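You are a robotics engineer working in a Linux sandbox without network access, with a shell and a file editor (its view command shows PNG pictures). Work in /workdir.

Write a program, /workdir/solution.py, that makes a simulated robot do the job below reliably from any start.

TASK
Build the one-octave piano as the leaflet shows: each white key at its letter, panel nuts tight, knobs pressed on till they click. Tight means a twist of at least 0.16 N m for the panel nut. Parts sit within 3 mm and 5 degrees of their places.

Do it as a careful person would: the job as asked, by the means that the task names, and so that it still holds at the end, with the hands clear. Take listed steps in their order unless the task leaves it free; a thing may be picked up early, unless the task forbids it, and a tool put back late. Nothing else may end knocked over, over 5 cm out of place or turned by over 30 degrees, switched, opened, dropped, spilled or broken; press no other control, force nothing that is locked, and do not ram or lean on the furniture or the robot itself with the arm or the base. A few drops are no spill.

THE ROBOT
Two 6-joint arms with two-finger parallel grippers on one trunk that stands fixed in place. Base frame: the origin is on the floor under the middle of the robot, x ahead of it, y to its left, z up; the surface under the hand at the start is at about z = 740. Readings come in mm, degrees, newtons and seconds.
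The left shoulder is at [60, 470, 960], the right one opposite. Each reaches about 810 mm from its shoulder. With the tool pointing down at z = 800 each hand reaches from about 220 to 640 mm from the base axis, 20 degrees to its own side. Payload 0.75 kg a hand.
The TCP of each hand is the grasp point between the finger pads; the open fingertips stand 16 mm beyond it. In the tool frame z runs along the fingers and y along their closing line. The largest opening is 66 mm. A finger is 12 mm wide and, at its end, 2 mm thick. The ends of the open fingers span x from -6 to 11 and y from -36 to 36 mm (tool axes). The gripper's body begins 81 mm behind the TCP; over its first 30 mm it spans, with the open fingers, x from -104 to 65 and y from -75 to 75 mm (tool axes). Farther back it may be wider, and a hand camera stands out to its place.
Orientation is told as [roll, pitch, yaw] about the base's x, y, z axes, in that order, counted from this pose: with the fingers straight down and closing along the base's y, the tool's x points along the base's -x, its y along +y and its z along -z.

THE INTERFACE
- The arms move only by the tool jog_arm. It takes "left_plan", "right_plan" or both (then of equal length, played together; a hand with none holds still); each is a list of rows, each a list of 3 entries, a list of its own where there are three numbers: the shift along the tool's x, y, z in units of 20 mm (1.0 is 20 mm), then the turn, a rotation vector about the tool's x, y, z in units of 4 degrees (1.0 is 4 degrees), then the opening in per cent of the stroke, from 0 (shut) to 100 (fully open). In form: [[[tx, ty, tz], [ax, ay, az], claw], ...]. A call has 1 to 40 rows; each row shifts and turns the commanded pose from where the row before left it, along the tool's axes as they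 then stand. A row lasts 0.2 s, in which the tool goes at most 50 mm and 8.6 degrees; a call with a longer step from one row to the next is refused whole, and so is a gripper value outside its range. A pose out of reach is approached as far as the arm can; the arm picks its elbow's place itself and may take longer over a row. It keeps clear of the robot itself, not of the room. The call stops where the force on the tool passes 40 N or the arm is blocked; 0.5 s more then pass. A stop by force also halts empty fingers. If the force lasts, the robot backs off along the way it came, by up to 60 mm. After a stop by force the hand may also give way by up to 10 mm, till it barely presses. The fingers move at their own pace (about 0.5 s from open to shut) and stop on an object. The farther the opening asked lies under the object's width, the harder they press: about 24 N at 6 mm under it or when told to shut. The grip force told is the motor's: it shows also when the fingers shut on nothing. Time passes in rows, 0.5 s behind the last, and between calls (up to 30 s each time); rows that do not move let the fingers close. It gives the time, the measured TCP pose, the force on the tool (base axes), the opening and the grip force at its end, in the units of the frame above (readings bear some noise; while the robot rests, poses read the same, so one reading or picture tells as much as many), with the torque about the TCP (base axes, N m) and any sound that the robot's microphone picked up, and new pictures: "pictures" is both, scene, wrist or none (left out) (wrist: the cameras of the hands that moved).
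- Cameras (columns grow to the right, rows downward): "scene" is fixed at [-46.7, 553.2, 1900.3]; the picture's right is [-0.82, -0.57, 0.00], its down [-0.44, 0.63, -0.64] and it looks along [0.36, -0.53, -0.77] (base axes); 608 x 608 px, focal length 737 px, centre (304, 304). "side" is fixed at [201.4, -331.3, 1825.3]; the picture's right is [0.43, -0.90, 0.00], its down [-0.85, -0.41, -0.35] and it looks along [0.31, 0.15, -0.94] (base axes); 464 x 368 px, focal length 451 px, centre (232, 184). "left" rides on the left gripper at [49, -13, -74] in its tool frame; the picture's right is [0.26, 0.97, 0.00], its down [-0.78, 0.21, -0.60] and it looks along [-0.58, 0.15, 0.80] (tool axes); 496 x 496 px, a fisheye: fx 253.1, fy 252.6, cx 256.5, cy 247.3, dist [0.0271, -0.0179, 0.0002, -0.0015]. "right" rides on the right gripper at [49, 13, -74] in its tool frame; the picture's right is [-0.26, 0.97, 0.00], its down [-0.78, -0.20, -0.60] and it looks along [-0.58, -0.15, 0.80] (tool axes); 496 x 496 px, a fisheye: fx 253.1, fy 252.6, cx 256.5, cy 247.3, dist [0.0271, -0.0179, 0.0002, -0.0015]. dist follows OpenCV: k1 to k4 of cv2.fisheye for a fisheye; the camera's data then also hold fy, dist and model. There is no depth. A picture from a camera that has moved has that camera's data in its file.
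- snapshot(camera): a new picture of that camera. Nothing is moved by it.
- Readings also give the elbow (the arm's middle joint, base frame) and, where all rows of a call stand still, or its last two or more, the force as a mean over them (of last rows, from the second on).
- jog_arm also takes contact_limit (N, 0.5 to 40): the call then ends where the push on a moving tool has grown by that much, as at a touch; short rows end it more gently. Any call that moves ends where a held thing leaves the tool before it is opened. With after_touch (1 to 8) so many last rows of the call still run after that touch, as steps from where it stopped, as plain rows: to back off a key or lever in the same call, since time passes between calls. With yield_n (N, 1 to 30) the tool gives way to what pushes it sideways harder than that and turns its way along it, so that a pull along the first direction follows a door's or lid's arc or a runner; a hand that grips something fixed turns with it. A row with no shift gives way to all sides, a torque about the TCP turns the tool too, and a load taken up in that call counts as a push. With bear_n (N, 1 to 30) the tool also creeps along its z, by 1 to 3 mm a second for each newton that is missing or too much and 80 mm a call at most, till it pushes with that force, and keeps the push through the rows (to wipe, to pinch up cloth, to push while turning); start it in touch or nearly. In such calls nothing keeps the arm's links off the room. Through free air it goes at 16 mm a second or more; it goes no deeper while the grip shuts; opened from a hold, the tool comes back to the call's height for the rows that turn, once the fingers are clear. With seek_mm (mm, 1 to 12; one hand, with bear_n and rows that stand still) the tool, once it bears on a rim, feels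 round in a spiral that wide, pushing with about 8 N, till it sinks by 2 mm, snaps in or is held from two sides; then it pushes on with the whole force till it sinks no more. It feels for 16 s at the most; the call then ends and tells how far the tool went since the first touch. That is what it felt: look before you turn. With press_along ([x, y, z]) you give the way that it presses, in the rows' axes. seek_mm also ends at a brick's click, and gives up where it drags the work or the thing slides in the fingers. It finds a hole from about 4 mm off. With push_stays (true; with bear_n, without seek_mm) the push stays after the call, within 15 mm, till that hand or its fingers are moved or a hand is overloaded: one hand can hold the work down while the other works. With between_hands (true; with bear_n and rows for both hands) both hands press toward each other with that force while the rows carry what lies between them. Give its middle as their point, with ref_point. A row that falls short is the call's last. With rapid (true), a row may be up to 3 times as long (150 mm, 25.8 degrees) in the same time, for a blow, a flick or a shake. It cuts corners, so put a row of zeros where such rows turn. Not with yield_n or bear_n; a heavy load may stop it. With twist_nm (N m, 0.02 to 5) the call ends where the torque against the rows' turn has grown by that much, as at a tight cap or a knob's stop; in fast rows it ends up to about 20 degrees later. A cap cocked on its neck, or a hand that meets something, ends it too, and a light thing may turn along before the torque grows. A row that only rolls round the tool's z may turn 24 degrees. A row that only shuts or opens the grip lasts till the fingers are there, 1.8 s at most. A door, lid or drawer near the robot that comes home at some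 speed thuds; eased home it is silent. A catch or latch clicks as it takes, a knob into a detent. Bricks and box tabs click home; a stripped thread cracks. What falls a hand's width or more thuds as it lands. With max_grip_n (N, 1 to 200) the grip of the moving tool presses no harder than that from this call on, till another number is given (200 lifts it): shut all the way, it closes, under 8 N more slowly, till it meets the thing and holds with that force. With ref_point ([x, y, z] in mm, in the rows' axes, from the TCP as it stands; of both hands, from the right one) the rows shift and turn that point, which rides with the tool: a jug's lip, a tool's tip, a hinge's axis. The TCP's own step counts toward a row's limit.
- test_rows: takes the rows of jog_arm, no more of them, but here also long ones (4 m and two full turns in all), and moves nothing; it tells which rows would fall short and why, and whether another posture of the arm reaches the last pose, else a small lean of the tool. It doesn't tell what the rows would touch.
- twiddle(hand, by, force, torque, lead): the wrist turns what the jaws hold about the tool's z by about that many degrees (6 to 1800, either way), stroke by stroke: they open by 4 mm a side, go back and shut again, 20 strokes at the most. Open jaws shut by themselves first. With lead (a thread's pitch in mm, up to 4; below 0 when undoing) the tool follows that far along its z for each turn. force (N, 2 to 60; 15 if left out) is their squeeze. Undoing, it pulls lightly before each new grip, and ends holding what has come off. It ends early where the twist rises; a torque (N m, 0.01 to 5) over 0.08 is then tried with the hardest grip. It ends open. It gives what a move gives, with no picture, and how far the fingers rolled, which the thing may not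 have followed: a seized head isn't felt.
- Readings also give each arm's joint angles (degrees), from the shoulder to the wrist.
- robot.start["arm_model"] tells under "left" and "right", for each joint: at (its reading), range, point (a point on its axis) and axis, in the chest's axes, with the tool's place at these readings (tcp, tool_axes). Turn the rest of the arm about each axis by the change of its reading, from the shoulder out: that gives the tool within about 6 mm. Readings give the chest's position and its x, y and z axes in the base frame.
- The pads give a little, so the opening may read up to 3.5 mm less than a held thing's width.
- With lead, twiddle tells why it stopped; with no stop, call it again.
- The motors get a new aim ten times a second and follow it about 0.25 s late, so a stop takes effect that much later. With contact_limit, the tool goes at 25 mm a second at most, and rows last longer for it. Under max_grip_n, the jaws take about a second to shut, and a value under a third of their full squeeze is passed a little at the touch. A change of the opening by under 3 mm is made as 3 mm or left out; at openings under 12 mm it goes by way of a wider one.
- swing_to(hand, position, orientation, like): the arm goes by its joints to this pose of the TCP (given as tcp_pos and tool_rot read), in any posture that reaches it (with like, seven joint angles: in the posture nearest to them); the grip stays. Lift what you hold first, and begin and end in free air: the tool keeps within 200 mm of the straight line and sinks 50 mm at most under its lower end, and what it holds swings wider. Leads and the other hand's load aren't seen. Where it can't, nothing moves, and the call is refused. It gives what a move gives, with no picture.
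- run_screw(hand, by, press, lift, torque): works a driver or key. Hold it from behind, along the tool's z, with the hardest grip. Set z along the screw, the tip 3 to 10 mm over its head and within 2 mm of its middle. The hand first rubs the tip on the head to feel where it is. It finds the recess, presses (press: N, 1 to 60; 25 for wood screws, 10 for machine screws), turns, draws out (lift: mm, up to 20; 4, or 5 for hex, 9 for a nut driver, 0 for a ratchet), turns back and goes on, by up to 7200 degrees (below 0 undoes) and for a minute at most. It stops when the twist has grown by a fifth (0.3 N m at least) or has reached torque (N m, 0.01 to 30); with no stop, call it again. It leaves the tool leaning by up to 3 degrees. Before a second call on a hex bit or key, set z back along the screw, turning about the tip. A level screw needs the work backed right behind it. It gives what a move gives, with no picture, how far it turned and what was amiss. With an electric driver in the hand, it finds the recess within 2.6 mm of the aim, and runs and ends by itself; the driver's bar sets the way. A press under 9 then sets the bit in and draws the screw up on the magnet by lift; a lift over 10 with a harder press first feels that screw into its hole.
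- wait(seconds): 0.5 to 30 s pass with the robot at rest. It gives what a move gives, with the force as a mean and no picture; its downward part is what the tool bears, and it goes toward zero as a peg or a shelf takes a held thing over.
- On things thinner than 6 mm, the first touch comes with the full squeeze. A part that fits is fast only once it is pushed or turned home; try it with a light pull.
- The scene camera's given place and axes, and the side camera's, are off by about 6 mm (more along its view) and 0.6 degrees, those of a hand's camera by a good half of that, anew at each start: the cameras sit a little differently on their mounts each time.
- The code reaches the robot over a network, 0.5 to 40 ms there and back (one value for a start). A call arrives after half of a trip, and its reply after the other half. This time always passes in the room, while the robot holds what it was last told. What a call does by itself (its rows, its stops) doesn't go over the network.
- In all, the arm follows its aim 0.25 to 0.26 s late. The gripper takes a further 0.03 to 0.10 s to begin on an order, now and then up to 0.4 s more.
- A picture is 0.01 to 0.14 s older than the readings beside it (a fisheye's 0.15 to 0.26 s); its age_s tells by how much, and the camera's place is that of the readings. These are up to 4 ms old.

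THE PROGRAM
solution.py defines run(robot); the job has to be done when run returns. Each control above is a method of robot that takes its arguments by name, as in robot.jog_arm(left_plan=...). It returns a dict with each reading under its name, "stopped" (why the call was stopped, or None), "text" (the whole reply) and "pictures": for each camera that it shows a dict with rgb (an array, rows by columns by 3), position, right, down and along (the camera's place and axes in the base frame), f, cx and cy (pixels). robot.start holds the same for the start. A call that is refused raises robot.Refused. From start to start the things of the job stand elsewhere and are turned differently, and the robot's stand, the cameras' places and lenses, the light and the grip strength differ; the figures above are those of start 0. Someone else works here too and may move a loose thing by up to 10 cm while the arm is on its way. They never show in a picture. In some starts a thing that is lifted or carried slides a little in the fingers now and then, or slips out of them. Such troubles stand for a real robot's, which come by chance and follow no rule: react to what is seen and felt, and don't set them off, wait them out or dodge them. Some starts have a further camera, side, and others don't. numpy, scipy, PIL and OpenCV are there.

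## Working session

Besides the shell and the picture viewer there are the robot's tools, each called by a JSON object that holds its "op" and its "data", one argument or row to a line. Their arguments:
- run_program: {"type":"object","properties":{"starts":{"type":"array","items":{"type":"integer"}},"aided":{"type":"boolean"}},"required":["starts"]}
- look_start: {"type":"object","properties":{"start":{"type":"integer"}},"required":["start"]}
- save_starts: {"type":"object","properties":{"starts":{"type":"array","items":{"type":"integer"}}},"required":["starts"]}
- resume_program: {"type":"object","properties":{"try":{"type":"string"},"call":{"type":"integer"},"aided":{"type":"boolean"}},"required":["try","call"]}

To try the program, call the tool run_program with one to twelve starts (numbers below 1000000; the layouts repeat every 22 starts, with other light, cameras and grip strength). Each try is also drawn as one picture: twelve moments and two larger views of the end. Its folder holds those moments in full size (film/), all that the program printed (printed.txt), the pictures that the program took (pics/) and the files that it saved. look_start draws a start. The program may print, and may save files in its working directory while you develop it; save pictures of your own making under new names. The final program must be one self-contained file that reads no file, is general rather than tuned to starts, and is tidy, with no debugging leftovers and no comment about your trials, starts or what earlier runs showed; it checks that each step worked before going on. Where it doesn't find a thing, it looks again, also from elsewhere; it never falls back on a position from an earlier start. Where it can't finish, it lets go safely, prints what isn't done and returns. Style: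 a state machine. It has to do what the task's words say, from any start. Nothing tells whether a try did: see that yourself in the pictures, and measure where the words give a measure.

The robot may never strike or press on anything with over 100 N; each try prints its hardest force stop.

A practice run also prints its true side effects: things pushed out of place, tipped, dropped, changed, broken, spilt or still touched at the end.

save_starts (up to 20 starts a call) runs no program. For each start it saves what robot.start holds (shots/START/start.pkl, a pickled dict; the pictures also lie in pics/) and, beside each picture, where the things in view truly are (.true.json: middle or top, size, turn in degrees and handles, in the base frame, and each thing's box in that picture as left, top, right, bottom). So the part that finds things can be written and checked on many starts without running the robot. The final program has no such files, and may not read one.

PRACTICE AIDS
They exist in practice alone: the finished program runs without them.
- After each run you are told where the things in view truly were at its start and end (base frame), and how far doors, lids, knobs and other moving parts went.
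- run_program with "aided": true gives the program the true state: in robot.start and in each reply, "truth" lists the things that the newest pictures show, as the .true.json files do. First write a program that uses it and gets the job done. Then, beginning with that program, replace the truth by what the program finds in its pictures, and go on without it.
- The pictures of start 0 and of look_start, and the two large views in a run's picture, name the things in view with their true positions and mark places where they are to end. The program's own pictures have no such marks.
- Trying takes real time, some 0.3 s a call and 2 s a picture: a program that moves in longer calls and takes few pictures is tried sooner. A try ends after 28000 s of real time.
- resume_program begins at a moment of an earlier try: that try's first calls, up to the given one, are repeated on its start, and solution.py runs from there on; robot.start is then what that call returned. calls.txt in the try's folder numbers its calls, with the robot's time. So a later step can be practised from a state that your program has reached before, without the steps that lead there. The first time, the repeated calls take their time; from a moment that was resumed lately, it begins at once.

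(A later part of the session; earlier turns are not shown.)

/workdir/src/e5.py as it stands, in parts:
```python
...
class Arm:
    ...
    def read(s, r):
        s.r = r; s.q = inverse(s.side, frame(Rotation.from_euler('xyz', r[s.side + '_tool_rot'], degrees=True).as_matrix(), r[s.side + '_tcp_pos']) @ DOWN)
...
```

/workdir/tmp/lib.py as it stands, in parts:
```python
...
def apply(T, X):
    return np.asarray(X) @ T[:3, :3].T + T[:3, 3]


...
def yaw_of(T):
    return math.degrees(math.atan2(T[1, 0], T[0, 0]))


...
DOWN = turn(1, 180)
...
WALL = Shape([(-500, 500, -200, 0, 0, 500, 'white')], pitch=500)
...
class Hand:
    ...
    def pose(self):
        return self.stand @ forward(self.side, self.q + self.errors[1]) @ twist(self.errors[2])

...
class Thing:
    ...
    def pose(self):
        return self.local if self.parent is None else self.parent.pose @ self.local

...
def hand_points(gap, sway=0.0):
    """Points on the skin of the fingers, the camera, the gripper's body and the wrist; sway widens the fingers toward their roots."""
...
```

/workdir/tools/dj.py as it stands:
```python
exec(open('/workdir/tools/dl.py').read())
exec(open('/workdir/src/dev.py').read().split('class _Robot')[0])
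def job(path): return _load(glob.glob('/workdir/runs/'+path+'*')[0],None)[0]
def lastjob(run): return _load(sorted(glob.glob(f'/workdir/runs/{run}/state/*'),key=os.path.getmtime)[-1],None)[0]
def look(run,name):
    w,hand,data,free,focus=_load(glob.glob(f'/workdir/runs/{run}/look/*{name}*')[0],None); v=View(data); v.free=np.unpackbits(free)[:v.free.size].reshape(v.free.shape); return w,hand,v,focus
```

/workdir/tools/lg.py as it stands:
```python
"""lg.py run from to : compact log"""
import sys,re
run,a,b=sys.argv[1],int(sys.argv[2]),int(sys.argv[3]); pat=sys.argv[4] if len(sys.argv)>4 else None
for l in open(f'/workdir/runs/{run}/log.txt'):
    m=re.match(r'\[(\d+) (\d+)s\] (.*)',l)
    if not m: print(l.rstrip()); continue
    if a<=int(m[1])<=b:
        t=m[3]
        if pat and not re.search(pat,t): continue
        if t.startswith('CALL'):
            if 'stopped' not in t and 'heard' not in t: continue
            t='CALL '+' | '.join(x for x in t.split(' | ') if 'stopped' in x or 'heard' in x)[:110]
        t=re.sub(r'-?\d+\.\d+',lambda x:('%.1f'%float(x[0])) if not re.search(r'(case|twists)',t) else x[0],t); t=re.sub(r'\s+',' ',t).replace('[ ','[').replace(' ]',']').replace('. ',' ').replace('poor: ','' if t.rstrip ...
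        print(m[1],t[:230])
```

{"op": "run_program", "data": {
  "starts": [14,15,21,23,25,26,27,28,29,30,31,32]
}}

```text
start 14: the program ran to its end; ended at 2502 s after 1137 calls; force stops 0; side effects: none; picture: runs/037_start14/film.png
truly, at the start (base frame, mm): piano case middle [565.0, -138.0, 773.0], turned -83.0 degrees; contact board middle [412.0, -101.0, 745.0], turned -97.0 degrees; white piano key middle [527.0, -361.0, 752.0], turned -95.0 degrees; white piano key middle [386.0, 28.0, 752.0], turned -89.0 degrees; white piano key middle [623.0, 147.0, 752.0], turned 93.0 degrees; white piano key middle [518.0, -298.0, 752.0], turned -84.0 degrees; white piano key middle [377.0, -376.0, 752.0], turned -91.0 degrees; white piano key middle [652.0, 278.0, 752.0], turned 162.0 degrees; white piano key middle [372.0, -290.0, 752.0], turned -94.0 degrees; wide piano key middle [531.0, 39.0, 752.0], turned -94.0 degrees; black piano key middle [642.0, 101.0, 752.0], turned 93.0 degrees; black piano key middle [489.0, 102.0, 752.0], turned -74.0 degrees; black piano key middle [470.0, -476.0, 752.0], turned 100.0 degrees; black piano key middle [475.0, 238.0, 752.0], turned -153.0 degrees; black piano key middle [646.0, -382.0, 752.0], turned 54.0 degrees; top panel middle [307.0, -134.0, 758.0], turned -78.0 degrees
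truly, at the end (base frame, mm): piano case middle [468.0, -209.0, 773.0], turned -79.0 degrees; contact board middle [436.0, -215.0, 755.0], turned -79.0 degrees; white piano key middle [441.0, -130.0, 772.0], turned -80.0 degrees; white piano key middle [446.0, -154.0, 772.0], turned -79.0 degrees; white piano key middle [450.0, -176.0, 772.0], turned -79.0 degrees; white piano key middle [454.0, -200.0, 772.0], turned -79.0 degrees; white piano key middle [459.0, -222.0, 772.0], turned -80.0 degrees; white piano key middle [463.0, -246.0, 772.0], turned -79.0 degrees; white piano key middle [468.0, -268.0, 772.0], turned -80.0 degrees; wide piano key middle [472.0, -292.0, 772.0], turned -79.0 degrees; black piano key middle [486.0, -257.0, 772.0], turned -80.0 degrees; black piano key middle [481.0, -231.0, 772.0], turned -80.0 degrees; black piano key middle [468.0, -163.0, 772.0], turned -79.0 degrees; black piano key middle [476.0, -204.0, 772.0], turned -80.0 degrees; black piano key middle [462.0, -136.0, 772.0], turned -80.0 degrees; top panel middle [520.0, -199.0, 790.0], turned -79.0 degrees
key D: the right arm was stopped (stopped in row 10 (right hand): the held thing left the tool; the commanded pose is now the measured one)
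key G: practice drop
black key 3: practice drop
right nut: practice drop
right nut: the right arm was stopped (stopped in row 6 (right hand): the held thing left the tool; the commanded pose is now the measured one)
red knob: practice drop
The piano is built.

start 15: the program ran to its end; ended at 2425 s after 1089 calls; force stops 0; side effects: none; picture: runs/037_start15/film.png
truly, at the start (base frame, mm): piano case middle [609.0, -145.0, 773.0], turned -98.0 degrees; contact board middle [460.0, -193.0, 745.0], turned -95.0 degrees; white piano key middle [664.0, -408.0, 752.0], turned -99.0 degrees; white piano key middle [435.0, 32.0, 752.0], turned 90.0 degrees; white piano key middle [587.0, 129.0, 752.0], turned -93.0 degrees; white piano key middle [612.0, -318.0, 752.0], turned -75.0 degrees; white piano key middle [429.0, -370.0, 752.0], turned 86.0 degrees; white piano key middle [583.0, 224.0, 752.0], turned 112.0 degrees; white piano key middle [423.0, -315.0, 752.0], turned -90.0 degrees; wide piano key middle [636.0, 34.0, 752.0], turned -91.0 degrees; black piano key middle [642.0, 86.0, 752.0], turned -94.0 degrees; black piano key middle [434.0, 85.0, 752.0], turned -103.0 degrees; black piano key middle [668.0, -476.0, 752.0], turned 53.0 degrees; black piano key middle [453.0, 196.0, 752.0], turned -9.0 degrees; black piano key middle [553.0, -549.0, 752.0], turned 159.0 degrees; top panel middle [365.0, -159.0, 758.0], turned -87.0 degrees
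truly, at the end (base frame, mm): piano case middle [487.0, -246.0, 773.0], turned -93.0 degrees; contact board middle [455.0, -244.0, 755.0], turned -93.0 degrees; white piano key middle [481.0, -163.0, 772.0], turned -94.0 degrees; white piano key middle [479.0, -186.0, 772.0], turned -94.0 degrees; white piano key middle [479.0, -210.0, 772.0], turned -93.0 degrees; white piano key middle [477.0, -233.0, 772.0], turned -93.0 degrees; white piano key middle [475.0, -257.0, 772.0], turned -94.0 degrees; white piano key middle [475.0, -280.0, 772.0], turned -94.0 degrees; white piano key middle [473.0, -304.0, 772.0], turned -94.0 degrees; wide piano key middle [472.0, -327.0, 772.0], turned -94.0 degrees; black piano key middle [493.0, -297.0, 772.0], turned -94.0 degrees; black piano key middle [495.0, -270.0, 772.0], turned -94.0 degrees; black piano key middle [501.0, -173.0, 772.0], turned -93.0 degrees; black piano key middle [497.0, -243.0, 772.0], turned -93.0 degrees; black piano key middle [498.0, -201.0, 772.0], turned -93.0 degrees; top panel middle [541.0, -249.0, 790.0], turned -93.0 degrees
key F: practice drop
wide key C: the right arm was stopped (stopped in row 6 (right hand): the held thing left the tool; the commanded pose is now the measured one)
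black key 5: practice drop
left nut: practice drop
right nut: the right arm was stopped (stopped in row 4 (right hand): the held thing left the tool; the commanded pose is now the measured one)
green knob: practice drop
The piano is built.

start 21: the program ran to its end; ended at 430 s after 198 calls; force stops 0; side effects: none; picture: runs/037_start21/film.png
truly, at the start (base frame, mm): piano case middle [558.0, -128.0, 773.0], turned -82.0 degrees; contact board middle [402.0, -105.0, 745.0], turned -89.0 degrees; white piano key middle [558.0, -358.0, 752.0], turned -87.0 degrees; white piano key middle [365.0, 34.0, 752.0], turned -92.0 degrees; white piano key middle [531.0, 124.0, 752.0], turned -88.0 degrees; white piano key middle [543.0, -297.0, 752.0], turned -78.0 degrees; white piano key middle [373.0, -367.0, 752.0], turned -89.0 degrees; white piano key middle [705.0, 118.0, 752.0], turned 108.0 degrees; white piano key middle [390.0, -301.0, 752.0], turned 92.0 degrees; wide piano key middle [584.0, 44.0, 752.0], turned -93.0 degrees; black piano key middle [555.0, 82.0, 752.0], turned -90.0 degrees; black piano key middle [316.0, 73.0, 752.0], turned -90.0 degrees; black piano key middle [559.0, -462.0, 752.0], turned -63.0 degrees; black piano key middle [367.0, 171.0, 752.0], turned 2.0 degrees; black piano key middle [419.0, -525.0, 752.0], turned 84.0 degrees; top panel middle [316.0, -124.0, 758.0], turned -93.0 degrees
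truly, at the end (base frame, mm): piano case middle [558.0, -128.0, 773.0], turned -82.0 degrees; contact board middle [524.0, -135.0, 761.0], turned -82.0 degrees; white piano key middle [558.0, -358.0, 752.0], turned -87.0 degrees; white piano key middle [365.0, 34.0, 752.0], turned -92.0 degrees; white piano key middle [531.0, 124.0, 752.0], turned -88.0 degrees; white piano key middle [543.0, -297.0, 752.0], turned -78.0 degrees; white piano key middle [373.0, -367.0, 752.0], turned -89.0 degrees; white piano key middle [705.0, 118.0, 752.0], turned 108.0 degrees; white piano key middle [390.0, -301.0, 752.0], turned 92.0 degrees; wide piano key middle [584.0, 44.0, 752.0], turned -93.0 degrees; black piano key middle [555.0, 82.0, 752.0], turned -90.0 degrees; black piano key middle [316.0, 73.0, 752.0], turned -90.0 degrees; black piano key middle [559.0, -462.0, 752.0], turned -63.0 degrees; black piano key middle [367.0, 171.0, 752.0], turned 2.0 degrees; black piano key middle [419.0, -525.0, 752.0], turned 84.0 degrees; top panel middle [316.0, -124.0, 758.0], turned -93.0 degrees
contact board: practice drop
contact board: the fingers did not get down round the contact board
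contact board: the fingers did not get down round the contact board
contact board: the fingers did not get down round the contact board
contact board: the fingers did not get down round the contact board
contact board: the fingers did not get down round the contact board
contact board: the fingers did not get down round the contact board
contact board: the fingers did not get down round the contact board
contact board: the fingers did not get down round the contact board
Not done: contact board, key C, key D, key E, key F, key G, key A, key B, wide key C, black key 1, black key 2, black key 3, black key 4, black key 5, top panel, left nut, right nut, red knob, yellow knob, green knob

start 23: the program ran to its end; ended at 2201 s after 1027 calls; force stops 0; side effects: none; picture: runs/037_start23/film.png
truly, at the start (base frame, mm): piano case middle [523.0, -177.0, 773.0], turned -94.0 degrees; contact board middle [383.0, -210.0, 745.0], turned -90.0 degrees; white piano key middle [542.0, -436.0, 752.0], turned -77.0 degrees; white piano key middle [380.0, 1.0, 752.0], turned -91.0 degrees; white piano key middle [508.0, 126.0, 752.0], turned 155.0 degrees; white piano key middle [556.0, -348.0, 752.0], turned -87.0 degrees; white piano key middle [380.0, -415.0, 752.0], turned -87.0 degrees; white piano key middle [626.0, 218.0, 752.0], turned 113.0 degrees; white piano key middle [330.0, -353.0, 752.0], turned -90.0 degrees; wide piano key middle [562.0, -17.0, 752.0], turned -90.0 degrees; black piano key middle [633.0, 68.0, 752.0], turned -179.0 degrees; black piano key middle [343.0, -62.0, 752.0], turned -93.0 degrees; black piano key middle [531.0, -517.0, 752.0], turned 106.0 degrees; black piano key middle [384.0, 85.0, 752.0], turned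 -68.0 degrees; black piano key middle [453.0, -565.0, 752.0], turned -2.0 degrees; top panel middle [298.0, -206.0, 758.0], turned -86.0 degrees
truly, at the end (base frame, mm): piano case middle [449.0, -216.0, 773.0], turned -95.0 degrees; contact board middle [417.0, -213.0, 755.0], turned -95.0 degrees; white piano key middle [445.0, -133.0, 772.0], turned -95.0 degrees; white piano key middle [443.0, -156.0, 772.0], turned -95.0 degrees; white piano key middle [441.0, -180.0, 772.0], turned -95.0 degrees; white piano key middle [439.0, -203.0, 772.0], turned -96.0 degrees; white piano key middle [437.0, -227.0, 772.0], turned -95.0 degrees; white piano key middle [434.0, -251.0, 772.0], turned -95.0 degrees; white piano key middle [432.0, -274.0, 772.0], turned -95.0 degrees; wide piano key middle [430.0, -297.0, 772.0], turned -96.0 degrees; black piano key middle [453.0, -267.0, 772.0], turned -95.0 degrees; black piano key middle [463.0, -172.0, 772.0], turned -96.0 degrees; black piano key middle [459.0, -214.0, 772.0], turned -95.0 degrees; black piano key middle [456.0, -241.0, 772.0], turned -95.0 degrees; black piano key middle [464.0, -144.0, 772.0], turned -95.0 degrees; top panel middle [503.0, -220.0, 790.0], turned -95.0 degrees
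key A: practice drop
black key 1: practice drop
right nut: practice drop
green knob: practice drop
The piano is built.

start 25: the program ran to its end; ended at 2552 s after 1168 calls; force stops 0; side effects: none; picture: runs/037_start25/film.png
truly, at the start (base frame, mm): piano case middle [636.0, -152.0, 773.0], turned -93.0 degrees; contact board middle [482.0, -124.0, 745.0], turned -96.0 degrees; white piano key middle [599.0, -367.0, 752.0], turned -96.0 degrees; white piano key middle [400.0, 27.0, 752.0], turned -109.0 degrees; white piano key middle [622.0, 164.0, 752.0], turned -97.0 degrees; white piano key middle [582.0, -314.0, 752.0], turned -93.0 degrees; white piano key middle [432.0, -369.0, 752.0], turned -95.0 degrees; white piano key middle [744.0, 245.0, 752.0], turned -20.0 degrees; white piano key middle [418.0, -321.0, 752.0], turned -87.0 degrees; wide piano key middle [616.0, 39.0, 752.0], turned -85.0 degrees; black piano key middle [592.0, 100.0, 752.0], turned -77.0 degrees; black piano key middle [480.0, 109.0, 752.0], turned -90.0 degrees; black piano key middle [719.0, -436.0, 752.0], turned 125.0 degrees; black piano key middle [449.0, 175.0, 752.0], turned -112.0 degrees; black piano key middle [601.0, -562.0, 752.0], turned 62.0 degrees; top panel middle [359.0, -169.0, 758.0], turned -94.0 degrees
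truly, at the end (base frame, mm): piano case middle [477.0, -263.0, 773.0], turned -100.0 degrees; contact board middle [445.0, -258.0, 755.0], turned -100.0 degrees; white piano key middle [479.0, -179.0, 772.0], turned -100.0 degrees; white piano key middle [475.0, -202.0, 772.0], turned -101.0 degrees; white piano key middle [472.0, -226.0, 772.0], turned -101.0 degrees; white piano key middle [467.0, -249.0, 772.0], turned -100.0 degrees; white piano key middle [463.0, -272.0, 772.0], turned -100.0 degrees; white piano key middle [460.0, -295.0, 772.0], turned -101.0 degrees; white piano key middle [456.0, -318.0, 772.0], turned -100.0 degrees; wide piano key middle [452.0, -342.0, 772.0], turned -100.0 degrees; black piano key middle [477.0, -313.0, 772.0], turned -100.0 degrees; black piano key middle [482.0, -287.0, 772.0], turned -100.0 degrees; black piano key middle [493.0, -220.0, 772.0], turned -100.0 degrees; black piano key middle [486.0, -261.0, 772.0], turned -100.0 degrees; black piano key middle [497.0, -192.0, 772.0], turned -100.0 degrees; top panel middle [529.0, -271.0, 790.0], turned -100.0 degrees
contact board: practice drop
key E: practice drop
black key 3: practice drop
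left nut: practice drop
yellow knob: practice drop
The piano is built.

start 26: the program ran to its end; ended at 2629 s after 1127 calls; force stops 0; side effects: none; picture: runs/037_start26/film.png
truly, at the start (base frame, mm): piano case middle [574.0, -154.0, 773.0], turned -95.0 degrees; contact board middle [422.0, -156.0, 745.0], turned -93.0 degrees; white piano key middle [548.0, -359.0, 752.0], turned -86.0 degrees; white piano key middle [391.0, 23.0, 752.0], turned -95.0 degrees; white piano key middle [538.0, 139.0, 752.0], turned -91.0 degrees; white piano key middle [546.0, -315.0, 752.0], turned -91.0 degrees; white piano key middle [399.0, -377.0, 752.0], turned -70.0 degrees; white piano key middle [565.0, 223.0, 752.0], turned 47.0 degrees; white piano key middle [353.0, -290.0, 752.0], turned -93.0 degrees; wide piano key middle [630.0, 38.0, 752.0], turned -79.0 degrees; black piano key middle [548.0, 96.0, 752.0], turned -99.0 degrees; black piano key middle [365.0, 86.0, 752.0], turned 84.0 degrees; black piano key middle [575.0, -447.0, 752.0], turned 43.0 degrees; black piano key middle [395.0, 167.0, 752.0], turned -118.0 degrees; black piano key middle [530.0, -544.0, 752.0], turned 172.0 degrees; top panel middle [316.0, -128.0, 758.0], turned -94.0 degrees
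truly, at the end (base frame, mm): piano case middle [444.0, -204.0, 773.0], turned -99.0 degrees; contact board middle [413.0, -199.0, 755.0], turned -99.0 degrees; white piano key middle [446.0, -120.0, 772.0], turned -99.0 degrees; white piano key middle [442.0, -144.0, 772.0], turned -99.0 degrees; white piano key middle [439.0, -167.0, 772.0], turned -99.0 degrees; white piano key middle [435.0, -190.0, 772.0], turned -99.0 degrees; white piano key middle [432.0, -214.0, 772.0], turned -99.0 degrees; white piano key middle [429.0, -237.0, 772.0], turned -100.0 degrees; white piano key middle [425.0, -260.0, 772.0], turned -99.0 degrees; wide piano key middle [421.0, -283.0, 772.0], turned -99.0 degrees; black piano key middle [446.0, -255.0, 772.0], turned -99.0 degrees; black piano key middle [454.0, -202.0, 772.0], turned -99.0 degrees; black piano key middle [460.0, -161.0, 772.0], turned -99.0 degrees; black piano key middle [450.0, -228.0, 772.0], turned -99.0 degrees; black piano key middle [464.0, -133.0, 772.0], turned -99.0 degrees; top panel middle [497.0, -212.0, 790.0], turned -99.0 degrees
contact board: practice drop
key D: practice drop
black key 1: practice drop
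right nut: practice drop
yellow knob: practice drop
The piano is built.

start 27: the program ran to its end; ended at 2807 s after 1192 calls; force stops 0; side effects: none; picture: runs/037_start27/film.png
truly, at the start (base frame, mm): piano case middle [618.0, -128.0, 773.0], turned -96.0 degrees; contact board middle [460.0, -186.0, 745.0], turned -87.0 degrees; white piano key middle [673.0, -385.0, 752.0], turned -85.0 degrees; white piano key middle [389.0, 35.0, 752.0], turned -100.0 degrees; white piano key middle [668.0, 145.0, 752.0], turned -83.0 degrees; white piano key middle [602.0, -308.0, 752.0], turned -107.0 degrees; white piano key middle [412.0, -363.0, 752.0], turned -92.0 degrees; white piano key middle [555.0, 275.0, 752.0], turned -103.0 degrees; white piano key middle [414.0, -319.0, 752.0], turned -93.0 degrees; wide piano key middle [602.0, 36.0, 752.0], turned -98.0 degrees; black piano key middle [663.0, 97.0, 752.0], turned -89.0 degrees; black piano key middle [534.0, 164.0, 752.0], turned -61.0 degrees; black piano key middle [729.0, -435.0, 752.0], turned -90.0 degrees; black piano key middle [371.0, 160.0, 752.0], turned 47.0 degrees; black piano key middle [648.0, -561.0, 752.0], turned -17.0 degrees; top panel middle [367.0, -164.0, 758.0], turned -99.0 degrees
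truly, at the end (base frame, mm): piano case middle [478.0, -240.0, 773.0], turned -97.0 degrees; contact board middle [446.0, -237.0, 755.0], turned -97.0 degrees; white piano key middle [476.0, -157.0, 772.0], turned -97.0 degrees; white piano key middle [473.0, -181.0, 772.0], turned -97.0 degrees; white piano key middle [470.0, -204.0, 772.0], turned -97.0 degrees; white piano key middle [468.0, -227.0, 772.0], turned -97.0 degrees; white piano key middle [465.0, -250.0, 772.0], turned -97.0 degrees; white piano key middle [462.0, -274.0, 772.0], turned -97.0 degrees; white piano key middle [460.0, -297.0, 772.0], turned -97.0 degrees; wide piano key middle [457.0, -321.0, 772.0], turned -97.0 degrees; black piano key middle [481.0, -291.0, 772.0], turned -97.0 degrees; black piano key middle [484.0, -265.0, 772.0], turned -97.0 degrees; black piano key middle [492.0, -197.0, 772.0], turned -97.0 degrees; black piano key middle [487.0, -238.0, 772.0], turned -97.0 degrees; black piano key middle [495.0, -169.0, 772.0], turned -96.0 degrees; top panel middle [530.0, -247.0, 790.0], turned -97.0 degrees
contact board: practice drop
key F: practice drop
black key 3: practice drop
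right nut: practice drop
red knob: practice drop
The piano is built.

start 28: the program ran to its end; ended at 254 s after 75 calls; force stops 0; side effects: none; picture: runs/037_start28/film.png
truly, at the start (base frame, mm): piano case middle [628.0, -118.0, 773.0], turned -91.0 degrees; contact board middle [498.0, -181.0, 745.0], turned -94.0 degrees; white piano key middle [572.0, -371.0, 752.0], turned -82.0 degrees; white piano key middle [413.0, 36.0, 752.0], turned -89.0 degrees; white piano key middle [631.0, 157.0, 752.0], turned -108.0 degrees; white piano key middle [646.0, -313.0, 752.0], turned -87.0 degrees; white piano key middle [423.0, -367.0, 752.0], turned -89.0 degrees; white piano key middle [643.0, 291.0, 752.0], turned 88.0 degrees; white piano key middle [420.0, -323.0, 752.0], turned -93.0 degrees; wide piano key middle [582.0, 35.0, 752.0], turned -96.0 degrees; black piano key middle [558.0, 85.0, 752.0], turned 96.0 degrees; black piano key middle [429.0, 77.0, 752.0], turned -84.0 degrees; black piano key middle [720.0, -464.0, 752.0], turned -40.0 degrees; black piano key middle [478.0, 184.0, 752.0], turned -176.0 degrees; black piano key middle [547.0, -539.0, 752.0], turned -168.0 degrees; top panel middle [364.0, -117.0, 758.0], turned -81.0 degrees
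truly, at the end (base frame, mm): piano case middle [610.0, -138.0, 773.0], turned -91.0 degrees; contact board middle [574.0, -136.0, 761.0], turned -91.0 degrees; white piano key middle [572.0, -371.0, 752.0], turned -82.0 degrees; white piano key middle [413.0, 36.0, 752.0], turned -89.0 degrees; white piano key middle [631.0, 157.0, 752.0], turned -108.0 degrees; white piano key middle [646.0, -313.0, 752.0], turned -87.0 degrees; white piano key middle [423.0, -367.0, 752.0], turned -89.0 degrees; white piano key middle [643.0, 291.0, 752.0], turned 88.0 degrees; white piano key middle [420.0, -323.0, 752.0], turned -93.0 degrees; wide piano key middle [582.0, 35.0, 752.0], turned -96.0 degrees; black piano key middle [558.0, 85.0, 752.0], turned 96.0 degrees; black piano key middle [429.0, 77.0, 752.0], turned -84.0 degrees; black piano key middle [720.0, -464.0, 752.0], turned -40.0 degrees; black piano key middle [478.0, 184.0, 752.0], turned -176.0 degrees; black piano key middle [547.0, -539.0, 752.0], turned -168.0 degrees; top panel middle [364.0, -117.0, 758.0], turned -81.0 degrees
contact board: practice drop
Not done: contact board, key C, key D, key E, key F, key G, key A, key B, wide key C, black key 1, black key 2, black key 3, black key 4, black key 5, top panel, left nut, right nut, red knob, yellow knob, green knob

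start 29: the program ran to its end; ended at 2035 s after 953 calls; force stops 0; side effects: none; picture: runs/037_start29/film.png
truly, at the start (base frame, mm): piano case middle [591.0, -201.0, 773.0], turned -90.0 degrees; contact board middle [401.0, -196.0, 745.0], turned -84.0 degrees; white piano key middle [538.0, -417.0, 752.0], turned -91.0 degrees; white piano key middle [404.0, -12.0, 752.0], turned -92.0 degrees; white piano key middle [496.0, 108.0, 752.0], turned -100.0 degrees; white piano key middle [606.0, -361.0, 752.0], turned -93.0 degrees; white piano key middle [358.0, -414.0, 752.0], turned -96.0 degrees; white piano key middle [638.0, 198.0, 752.0], turned -10.0 degrees; white piano key middle [367.0, -346.0, 752.0], turned -74.0 degrees; wide piano key middle [572.0, -23.0, 752.0], turned -71.0 degrees; black piano key middle [584.0, 54.0, 752.0], turned -83.0 degrees; black piano key middle [352.0, 44.0, 752.0], turned -105.0 degrees; black piano key middle [532.0, -475.0, 752.0], turned 72.0 degrees; black piano key middle [482.0, 221.0, 752.0], turned 6.0 degrees; black piano key middle [502.0, -569.0, 752.0], turned -109.0 degrees; top panel middle [322.0, -174.0, 758.0], turned -90.0 degrees
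truly, at the end (base frame, mm): piano case middle [504.0, -270.0, 773.0], turned -84.0 degrees; contact board middle [472.0, -272.0, 755.0], turned -84.0 degrees; white piano key middle [484.0, -189.0, 772.0], turned -84.0 degrees; white piano key middle [486.0, -212.0, 772.0], turned -84.0 degrees; white piano key middle [489.0, -235.0, 772.0], turned -84.0 degrees; white piano key middle [492.0, -259.0, 772.0], turned -84.0 degrees; white piano key middle [494.0, -282.0, 772.0], turned -84.0 degrees; white piano key middle [497.0, -306.0, 772.0], turned -84.0 degrees; white piano key middle [499.0, -329.0, 772.0], turned -84.0 degrees; wide piano key middle [501.0, -353.0, 772.0], turned -84.0 degrees; black piano key middle [518.0, -319.0, 772.0], turned -84.0 degrees; black piano key middle [513.0, -265.0, 772.0], turned -84.0 degrees; black piano key middle [508.0, -224.0, 772.0], turned -84.0 degrees; black piano key middle [515.0, -292.0, 772.0], turned -84.0 degrees; black piano key middle [506.0, -196.0, 772.0], turned -84.0 degrees; top panel middle [557.0, -263.0, 790.0], turned -84.0 degrees
key A: practice drop
black key 5: practice drop
top panel: practice drop
left nut: practice drop
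yellow knob: practice drop
The piano is built.

start 30: the program ran to its end; ended at 2118 s after 972 calls; force stops 5, the hardest at 40 N; side effects: none; picture: runs/037_start30/film.png
truly, at the start (base frame, mm): piano case middle [539.0, -140.0, 773.0], turned -90.0 degrees; contact board middle [399.0, -130.0, 745.0], turned -84.0 degrees; white piano key middle [525.0, -360.0, 752.0], turned -106.0 degrees; white piano key middle [394.0, 38.0, 752.0], turned -81.0 degrees; white piano key middle [519.0, 173.0, 752.0], turned -106.0 degrees; white piano key middle [571.0, -301.0, 752.0], turned 86.0 degrees; white piano key middle [334.0, -373.0, 752.0], turned -88.0 degrees; white piano key middle [609.0, 279.0, 752.0], turned -39.0 degrees; white piano key middle [375.0, -320.0, 752.0], turned -84.0 degrees; wide piano key middle [554.0, 33.0, 752.0], turned -88.0 degrees; black piano key middle [593.0, 98.0, 752.0], turned -111.0 degrees; black piano key middle [359.0, 103.0, 752.0], turned -89.0 degrees; black piano key middle [616.0, -456.0, 752.0], turned -101.0 degrees; black piano key middle [387.0, 159.0, 752.0], turned -82.0 degrees; black piano key middle [551.0, -519.0, 752.0], turned -51.0 degrees; top panel middle [315.0, -158.0, 758.0], turned -94.0 degrees
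truly, at the end (base frame, mm): piano case middle [440.0, -216.0, 773.0], turned -91.0 degrees; contact board middle [408.0, -215.0, 755.0], turned -91.0 degrees; white piano key middle [430.0, -132.0, 772.0], turned -92.0 degrees; white piano key middle [430.0, -156.0, 772.0], turned -91.0 degrees; white piano key middle [430.0, -180.0, 772.0], turned -91.0 degrees; white piano key middle [430.0, -203.0, 772.0], turned -91.0 degrees; white piano key middle [429.0, -227.0, 772.0], turned -92.0 degrees; white piano key middle [429.0, -251.0, 772.0], turned -91.0 degrees; white piano key middle [428.0, -274.0, 772.0], turned -92.0 degrees; wide piano key middle [428.0, -298.0, 772.0], turned -91.0 degrees; black piano key middle [449.0, -266.0, 772.0], turned -91.0 degrees; black piano key middle [449.0, -212.0, 772.0], turned -91.0 degrees; black piano key middle [449.0, -171.0, 772.0], turned -91.0 degrees; black piano key middle [449.0, -239.0, 772.0], turned -91.0 degrees; black piano key middle [450.0, -142.0, 772.0], turned -91.0 degrees; top panel middle [492.0, -217.0, 790.0], turned -91.0 degrees
key D: practice drop
black key 3: practice drop
left nut: practice drop
red knob: practice drop
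red knob: the right arm was stopped (stopped in row 27 (right hand): the arm was blocked (hand on something outside); the commanded pose is now the measured one)
red knob: the right arm was stopped (stopped in row 9 (right hand): the arm was blocked (hand on something outside); the commanded pose is now the measured one)
red knob: the right hand did not get where it was sent
red knob: the right arm was stopped (stopped in row 5 (right hand): the force on the tool passed its limit at 40 N (the readings are from after the stop); the commanded pose is now the measured one)
red knob: the right arm was stopped (stopped in row 5 (right hand): the force on the tool passed its limit at 40 N (the readings are from after the stop); the commanded pose is now the measured one)
red knob: the right arm was stopped (stopped in row 4 (right hand): the force on the tool passed its limit at 40 N (the readings are from after the stop); the commanded pose is now the measured one)
red knob: the right arm was stopped (stopped in row 5 (right hand): the force on the tool passed its limit at 40 N (the readings are from after the stop); the commanded pose is now the measured one)
red knob: the right arm was stopped (stopped in row 6 (right hand): the force on the tool passed its limit at 40 N (the readings are from after the stop); the commanded pose is now the measured one)
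Not done: red knob, yellow knob, green knob

start 31: the program ran to its end; ended at 2479 s after 1089 calls; force stops 0; side effects: none; picture: runs/037_start31/film.png
truly, at the start (base frame, mm): piano case middle [530.0, -150.0, 773.0], turned -85.0 degrees; contact board middle [395.0, -124.0, 745.0], turned -90.0 degrees; white piano key middle [562.0, -377.0, 752.0], turned -84.0 degrees; white piano key middle [375.0, 19.0, 752.0], turned -90.0 degrees; white piano key middle [556.0, 140.0, 752.0], turned -83.0 degrees; white piano key middle [565.0, -316.0, 752.0], turned -83.0 degrees; white piano key middle [403.0, -363.0, 752.0], turned -86.0 degrees; white piano key middle [654.0, 279.0, 752.0], turned 136.0 degrees; white piano key middle [353.0, -308.0, 752.0], turned -93.0 degrees; wide piano key middle [614.0, 11.0, 752.0], turned -86.0 degrees; black piano key middle [633.0, 67.0, 752.0], turned -77.0 degrees; black piano key middle [440.0, 54.0, 752.0], turned -88.0 degrees; black piano key middle [686.0, -374.0, 752.0], turned -59.0 degrees; black piano key middle [369.0, 169.0, 752.0], turned -169.0 degrees; black piano key middle [664.0, -488.0, 752.0], turned -33.0 degrees; top panel middle [302.0, -153.0, 758.0], turned -83.0 degrees
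truly, at the end (base frame, mm): piano case middle [456.0, -204.0, 773.0], turned -85.0 degrees; contact board middle [424.0, -206.0, 755.0], turned -85.0 degrees; white piano key middle [438.0, -122.0, 772.0], turned -85.0 degrees; white piano key middle [440.0, -145.0, 772.0], turned -86.0 degrees; white piano key middle [442.0, -169.0, 772.0], turned -85.0 degrees; white piano key middle [444.0, -192.0, 772.0], turned -86.0 degrees; white piano key middle [446.0, -216.0, 772.0], turned -86.0 degrees; white piano key middle [448.0, -239.0, 772.0], turned -85.0 degrees; white piano key middle [450.0, -263.0, 772.0], turned -85.0 degrees; wide piano key middle [453.0, -286.0, 772.0], turned -85.0 degrees; black piano key middle [470.0, -252.0, 772.0], turned -85.0 degrees; black piano key middle [461.0, -158.0, 772.0], turned -85.0 degrees; black piano key middle [467.0, -226.0, 772.0], turned -85.0 degrees; black piano key middle [465.0, -199.0, 772.0], turned -85.0 degrees; black piano key middle [459.0, -129.0, 772.0], turned -85.0 degrees; top panel middle [509.0, -199.0, 790.0], turned -85.0 degrees
key G: practice drop
black key 2: practice drop
top panel: practice drop
left nut: practice drop
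yellow knob: practice drop
The piano is built.

start 32: the program ran to its end; ended at 3002 s after 1327 calls; force stops 0; side effects: none; picture: runs/037_start32/film.png
truly, at the start (base frame, mm): piano case middle [620.0, -124.0, 773.0], turned -89.0 degrees; contact board middle [467.0, -131.0, 745.0], turned -84.0 degrees; white piano key middle [634.0, -365.0, 752.0], turned -91.0 degrees; white piano key middle [443.0, 38.0, 752.0], turned -77.0 degrees; white piano key middle [664.0, 127.0, 752.0], turned -92.0 degrees; white piano key middle [652.0, -289.0, 752.0], turned -83.0 degrees; white piano key middle [485.0, -363.0, 752.0], turned -77.0 degrees; white piano key middle [597.0, 216.0, 752.0], turned -98.0 degrees; white piano key middle [455.0, -298.0, 752.0], turned -97.0 degrees; wide piano key middle [619.0, 43.0, 752.0], turned -97.0 degrees; black piano key middle [608.0, 87.0, 752.0], turned -92.0 degrees; black piano key middle [482.0, 104.0, 752.0], turned -68.0 degrees; black piano key middle [619.0, -443.0, 752.0], turned -110.0 degrees; black piano key middle [382.0, 175.0, 752.0], turned -96.0 degrees; black piano key middle [610.0, -534.0, 752.0], turned -59.0 degrees; top panel middle [367.0, -137.0, 758.0], turned -94.0 degrees
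truly, at the end (base frame, mm): piano case middle [495.0, -268.0, 773.0], turned -94.0 degrees; contact board middle [464.0, -265.0, 755.0], turned -94.0 degrees; white piano key middle [490.0, -184.0, 772.0], turned -95.0 degrees; white piano key middle [488.0, -208.0, 772.0], turned -94.0 degrees; white piano key middle [487.0, -232.0, 772.0], turned -93.0 degrees; white piano key middle [485.0, -255.0, 772.0], turned -94.0 degrees; white piano key middle [484.0, -279.0, 772.0], turned -94.0 degrees; white piano key middle [482.0, -302.0, 772.0], turned -94.0 degrees; white piano key middle [481.0, -325.0, 772.0], turned -95.0 degrees; wide piano key middle [479.0, -349.0, 772.0], turned -94.0 degrees; black piano key middle [501.0, -318.0, 772.0], turned -94.0 degrees; black piano key middle [502.0, -292.0, 772.0], turned -94.0 degrees; black piano key middle [510.0, -195.0, 772.0], turned -94.0 degrees; black piano key middle [504.0, -265.0, 772.0], turned -94.0 degrees; black piano key middle [508.0, -223.0, 772.0], turned -94.0 degrees; top panel middle [547.0, -272.0, 790.0], turned -94.0 degrees
key F: practice drop
key B: the fingers did not get down round the key B
black key 2: it has slid in the fingers
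black key 4: practice drop
top panel: practice drop
right nut: practice drop
green knob: practice drop
The piano is built.
```

```bash
cd /workdir; python tools/lg.py 037_start21 40 92 | cut -c1-200; echo; python tools/lg.py 037_start28 58 80 | cut -c1-200; echo;  python tools/lg.py 037_start30 925 980 | cut -c1-220
```

```text
42 look 0042_020 r 0.2s jump 0.8 case 0.73/142 contact board 0.75/267 
46  down [1.3 0.4 -0.9]
50  down [0.3 0.2 -0.5]
52 FIT contact board 
53 DROP contact board right angle 5 [516.8 -130.2 777.7]
55  TROUBLE practice drop
55 RECOVER contact board 
57 look 0057_021 r 0.5s jump 0.3 case 0.59/584 
57 TRACK contact board 
58 look 0058_022 r 0.2s jump 0.5 case 0.59/620 
59 look 0059_023 r 0.2s jump 0.1 case 0.57/617 
60 look 0060_024 r 0.6s jump 0.2 case 0.56/620 
60  located 1.5 (array([523.1, -132.5 , 756.5]), 14.8, -81.8)
61 look 0061_025 r 0.2s jump 0.6 case 0.60/681 
62 look 0062_026 r 0.5s jump 0.4 case 0.56/661 
63 look 0063_027 r 0.2s jump 0.4 case 0.54/770 
63  located 1.3 (array([523.0, -132.5, 756.7]), 14.9, -81.7)
63 PICK contact board right tip [30 8.9 5.1] lean 25 head 0 span 12 open 24 
66 look 0066_028 r 0.3s jump 0.6 case 0.54/553 contact board 0.44/244 
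70  down [-4.8 -0.6 -7.4]
74  down [-1.6 -0.1 -5.1]
78  down [-2.1 0.7 -4.2]
79  TROUBLE the fingers did not get down round the contact board
79 RECOVER contact board 
81 look 0081_029 r 0.2s jump 0.4 case 0.52/410 
81 TRACK contact board 
81 PICK contact board right tip [30 8.9 5.1] lean 25 head 0 span 12 open 24 
82 look 0082_030 r 0.3s jump 0.1 case 0.53/522 contact board 0.47/244 
86  down [-3.6 -0.4 -4.8]
90  down [-1.3 0.5 -2.9]

59 FIT contact board 
60 DROP contact board right angle 6 [577.3 -134.7 785.6]
62  TROUBLE practice drop
62 RECOVER contact board 
64 look 0064_023 r 0.2s jump 2.5 case 0.60/564 
64 TRACK contact board 
65 look 0065_024 r 0.2s jump 0.5 case 0.71/587 
66 look 0066_025 r 0.2s jump 0.3 case 0.70/629 
67 look 0067_026 r 0.2s jump 0.2 case 0.64/623 
67  located 1.6 (array([573.8, -134.9, 757.4]), 16.3, -91.0)
67 CLEAR contact board 
70 look 0070_027 r 0.2s jump 0.4 case 0.73/558 contact board 0.84/186 
70 CLEAR contact board 
71 look 0071_028 r 0.2s jump 0.4 case 0.70/636 contact board 0.88/104 
71 CLEAR contact board 
72 look 0072_029 r 0.2s jump 0.3 case 0.65/596 contact board 0.76/199 
72 CLEAR contact board 
72 FINISH contact board 
75 end; real 364 s, cpu 68 s

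925 look 0925_195 r 0.0s jump 0.7 case 0.00/0 
928 look 0928_196 r 0.1s jump 0.1 case 0.09/1 
929 look 0929_197 r 0.2s jump 0.6 case 0.59/447 
929  located 1.5 (array([407.1 , -615.6, 742.2]), 1.1, -68.4)
930 CALL stopped in row 27 (right hand): the arm was blocked (hand on something outside); the commanded pose is now the
930  TROUBLE the right arm was stopped (stopped in row 27 (right hand): the arm was blocked (hand on something outside); the commanded pose is now the measured one)
930 RECOVER red knob 
932 look 0932_198 r 0.0s jump 0.6 case 0.00/0 
932 TRACK red knob 
935 CALL stopped in row 9 (right hand): the arm was blocked (hand on something outside); the commanded pose is now the 
935  TROUBLE the right arm was stopped (stopped in row 9 (right hand): the arm was blocked (hand on something outside); the commanded pose is now the measured one)
935 RECOVER red knob 
937 look 0937_199 r 0.0s jump 0.3 case 0.00/0 
937 TRACK red knob 
942  TROUBLE the right hand did not get where it was sent
942 RECOVER red knob 
944 look 0944_200 r 0.0s jump 0.2 case 0.00/0 
944 TRACK red knob 
947 CALL stopped in row 5 (right hand): the force on the tool passed its limit at 40 N (the readings are from after the
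947  TROUBLE the right arm was stopped (stopped in row 5 (right hand): the force on the tool passed its limit at 40 N (the readings are from after the stop); the commanded pose is now the measured one)
947 RECOVER red knob 
949 look 0949_201 r 0.0s jump 0.2 case 0.00/0 
949 TRACK red knob 
952 CALL stopped in row 5 (right hand): the force on the tool passed its limit at 40 N (the readings are from after the
952  TROUBLE the right arm was stopped (stopped in row 5 (right hand): the force on the tool passed its limit at 40 N (the readings are from after the stop); the commanded pose is now the measured one)
952 RECOVER red knob 
954 look 0954_202 r 0.1s jump 0.2 case 0.00/0 
954 TRACK red knob 
957 CALL stopped in row 4 (right hand): the force on the tool passed its limit at 40 N (the readings are from after the
957  TROUBLE the right arm was stopped (stopped in row 4 (right hand): the force on the tool passed its limit at 40 N (the readings are from after the stop); the commanded pose is now the measured one)
957 RECOVER red knob 
959 look 0959_203 r 0.1s jump 0.1 case 0.00/0 
959 TRACK red knob 
962 CALL stopped in row 5 (right hand): the force on the tool passed its limit at 40 N (the readings are from after the
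962  TROUBLE the right arm was stopped (stopped in row 5 (right hand): the force on the tool passed its limit at 40 N (the readings are from after the stop); the commanded pose is now the measured one)
962 RECOVER red knob 
964 look 0964_204 r 0.1s jump 0.2 case 0.00/0 
964 TRACK red knob 
967 CALL stopped in row 6 (right hand): the force on the tool passed its limit at 40 N (the readings are from after the
967  TROUBLE the right arm was stopped (stopped in row 6 (right hand): the force on the tool passed its limit at 40 N (the readings are from after the stop); the commanded pose is now the measured one)
967 RECOVER red knob 
967 FINISH red knob 
972 end; real 2359 s, cpu 187 s
```

```bash
cd /workdir; python tools/lg.py 037_start30 905 930 | cut -c1-220; cat > tmp/t8.py <<'E'
exec(open('/workdir/tools/dj.py').read())
j=job('037_start30/state/0930_RECOVER'); w=j.world; print({k is WALL:v[:3,3] for k,v in w.fixtures.items()}); h=w.hands['right']; print(h.pose[:3,3],yaw_of(h.pose@DOWN),h.q, apply(h.pose,hand_points(66.))[:,1].min())
for n in ('0935','0947'):
    j=job('037_start30/state/%s_RECOVER'%n); h=j.world.hands['right']; print(h.pose[:3,3],yaw_of(h.pose@DOWN),h.q, apply(h.pose,hand_points(66.))[:,1].min())
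import glob
for d in sorted(glob.glob('/workdir/runs/03[467]_start*'),key=lambda d:int(d.split('start')[1])%22):
    j=lastjob(d.split('/')[-1]); print(int(d.split('start')[1])%22, '%.0f'%j.world.fixtures[WALL][1,3] if WALL in j.world.fixtures else None,end=' | ')
E
python tmp/t8.py
```

```text
905  twists [0 0 0.09 0.1 0.06 0.2 0.24 0.2 0.28] 20.8 32.8
906 CHECK right nut 
908 look 0908_192 r 0.4s jump 0.2 case 0.63/948 right nut 0.64/59 
908  seated [0.0 0.1 -0.3 -0.0 -0.0 -0.] 0.6/59
908 PICK red knob right tip [-0 -3.7 4.] lean -0 head -90 span 19 open 31 
909 look 0909_193 r 0.3s jump 1.4 case 0.57/510 red knob 0.51/38 poor:key G 0.30/21
913  down [1.2 -0.9 -2.2]
917  down [-0.5 -0.2 0.1]
919 FIT red knob 
920 DROP red knob right angle 18 [404.2 -548.6 803.7]
922  TROUBLE practice drop
922 RECOVER red knob 
924 look 0924_194 r 0.1s jump 0.1 case 0.56/46 
924 TRACK red knob 
925 look 0925_195 r 0.0s jump 0.7 case 0.00/0 
928 look 0928_196 r 0.1s jump 0.1 case 0.09/1 
929 look 0929_197 r 0.2s jump 0.6 case 0.59/447 
929  located 1.5 (array([407.1 , -615.6, 742.2]), 1.1, -68.4)
930 CALL stopped in row 27 (right hand): the arm was blocked (hand on something outside); the commanded pose is now the
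930  TROUBLE the right arm was stopped (stopped in row 27 (right hand): the arm was blocked (hand on something outside); the commanded pose is now the measured one)
930 RECOVER red knob 
{True: array([ 500., -624.,  740.]), False: array([ 317.39, -146.27,  754.02])}
[ 414.03 -547.92  842.97] -38.27745952691976 [-13.85  14.97 115.32  -2.22  52.19  21.61] -670.8900076978276
[ 396.58 -543.25  863.52] -42.646980844529274 [-13.85   9.64 118.33  -1.91  54.42  25.76] -668.6961563515449
[ 397.32 -537.51  873.93] -47.331160470951474 [-13.1    8.05 118.12  -1.49  55.71  30.94] -664.9729997937742
0 -632 | 1 -688 | 1 -688 | 2 -646 | 2 -646 | 3 -646 | 3 -646 | 3 -646 | 4 -650 | 4 -648 | 5 -650 | 5 -646 | 6 -636 | 6 -638 | 7 -698 | 7 -698 | 8 -624 | 8 -638 | 9 -642 | 9 -642 | 10 -632 | 10 -632 | 11 -646 | 12 -650 | 13 -646 | 14 -636 | 14 -634 | 15 -630 | 15 -632 | 16 -688 | 17 -642 | 18 -640 | 19 -658 | 20 -630 | 21 -644 | 21 -644 | 
```

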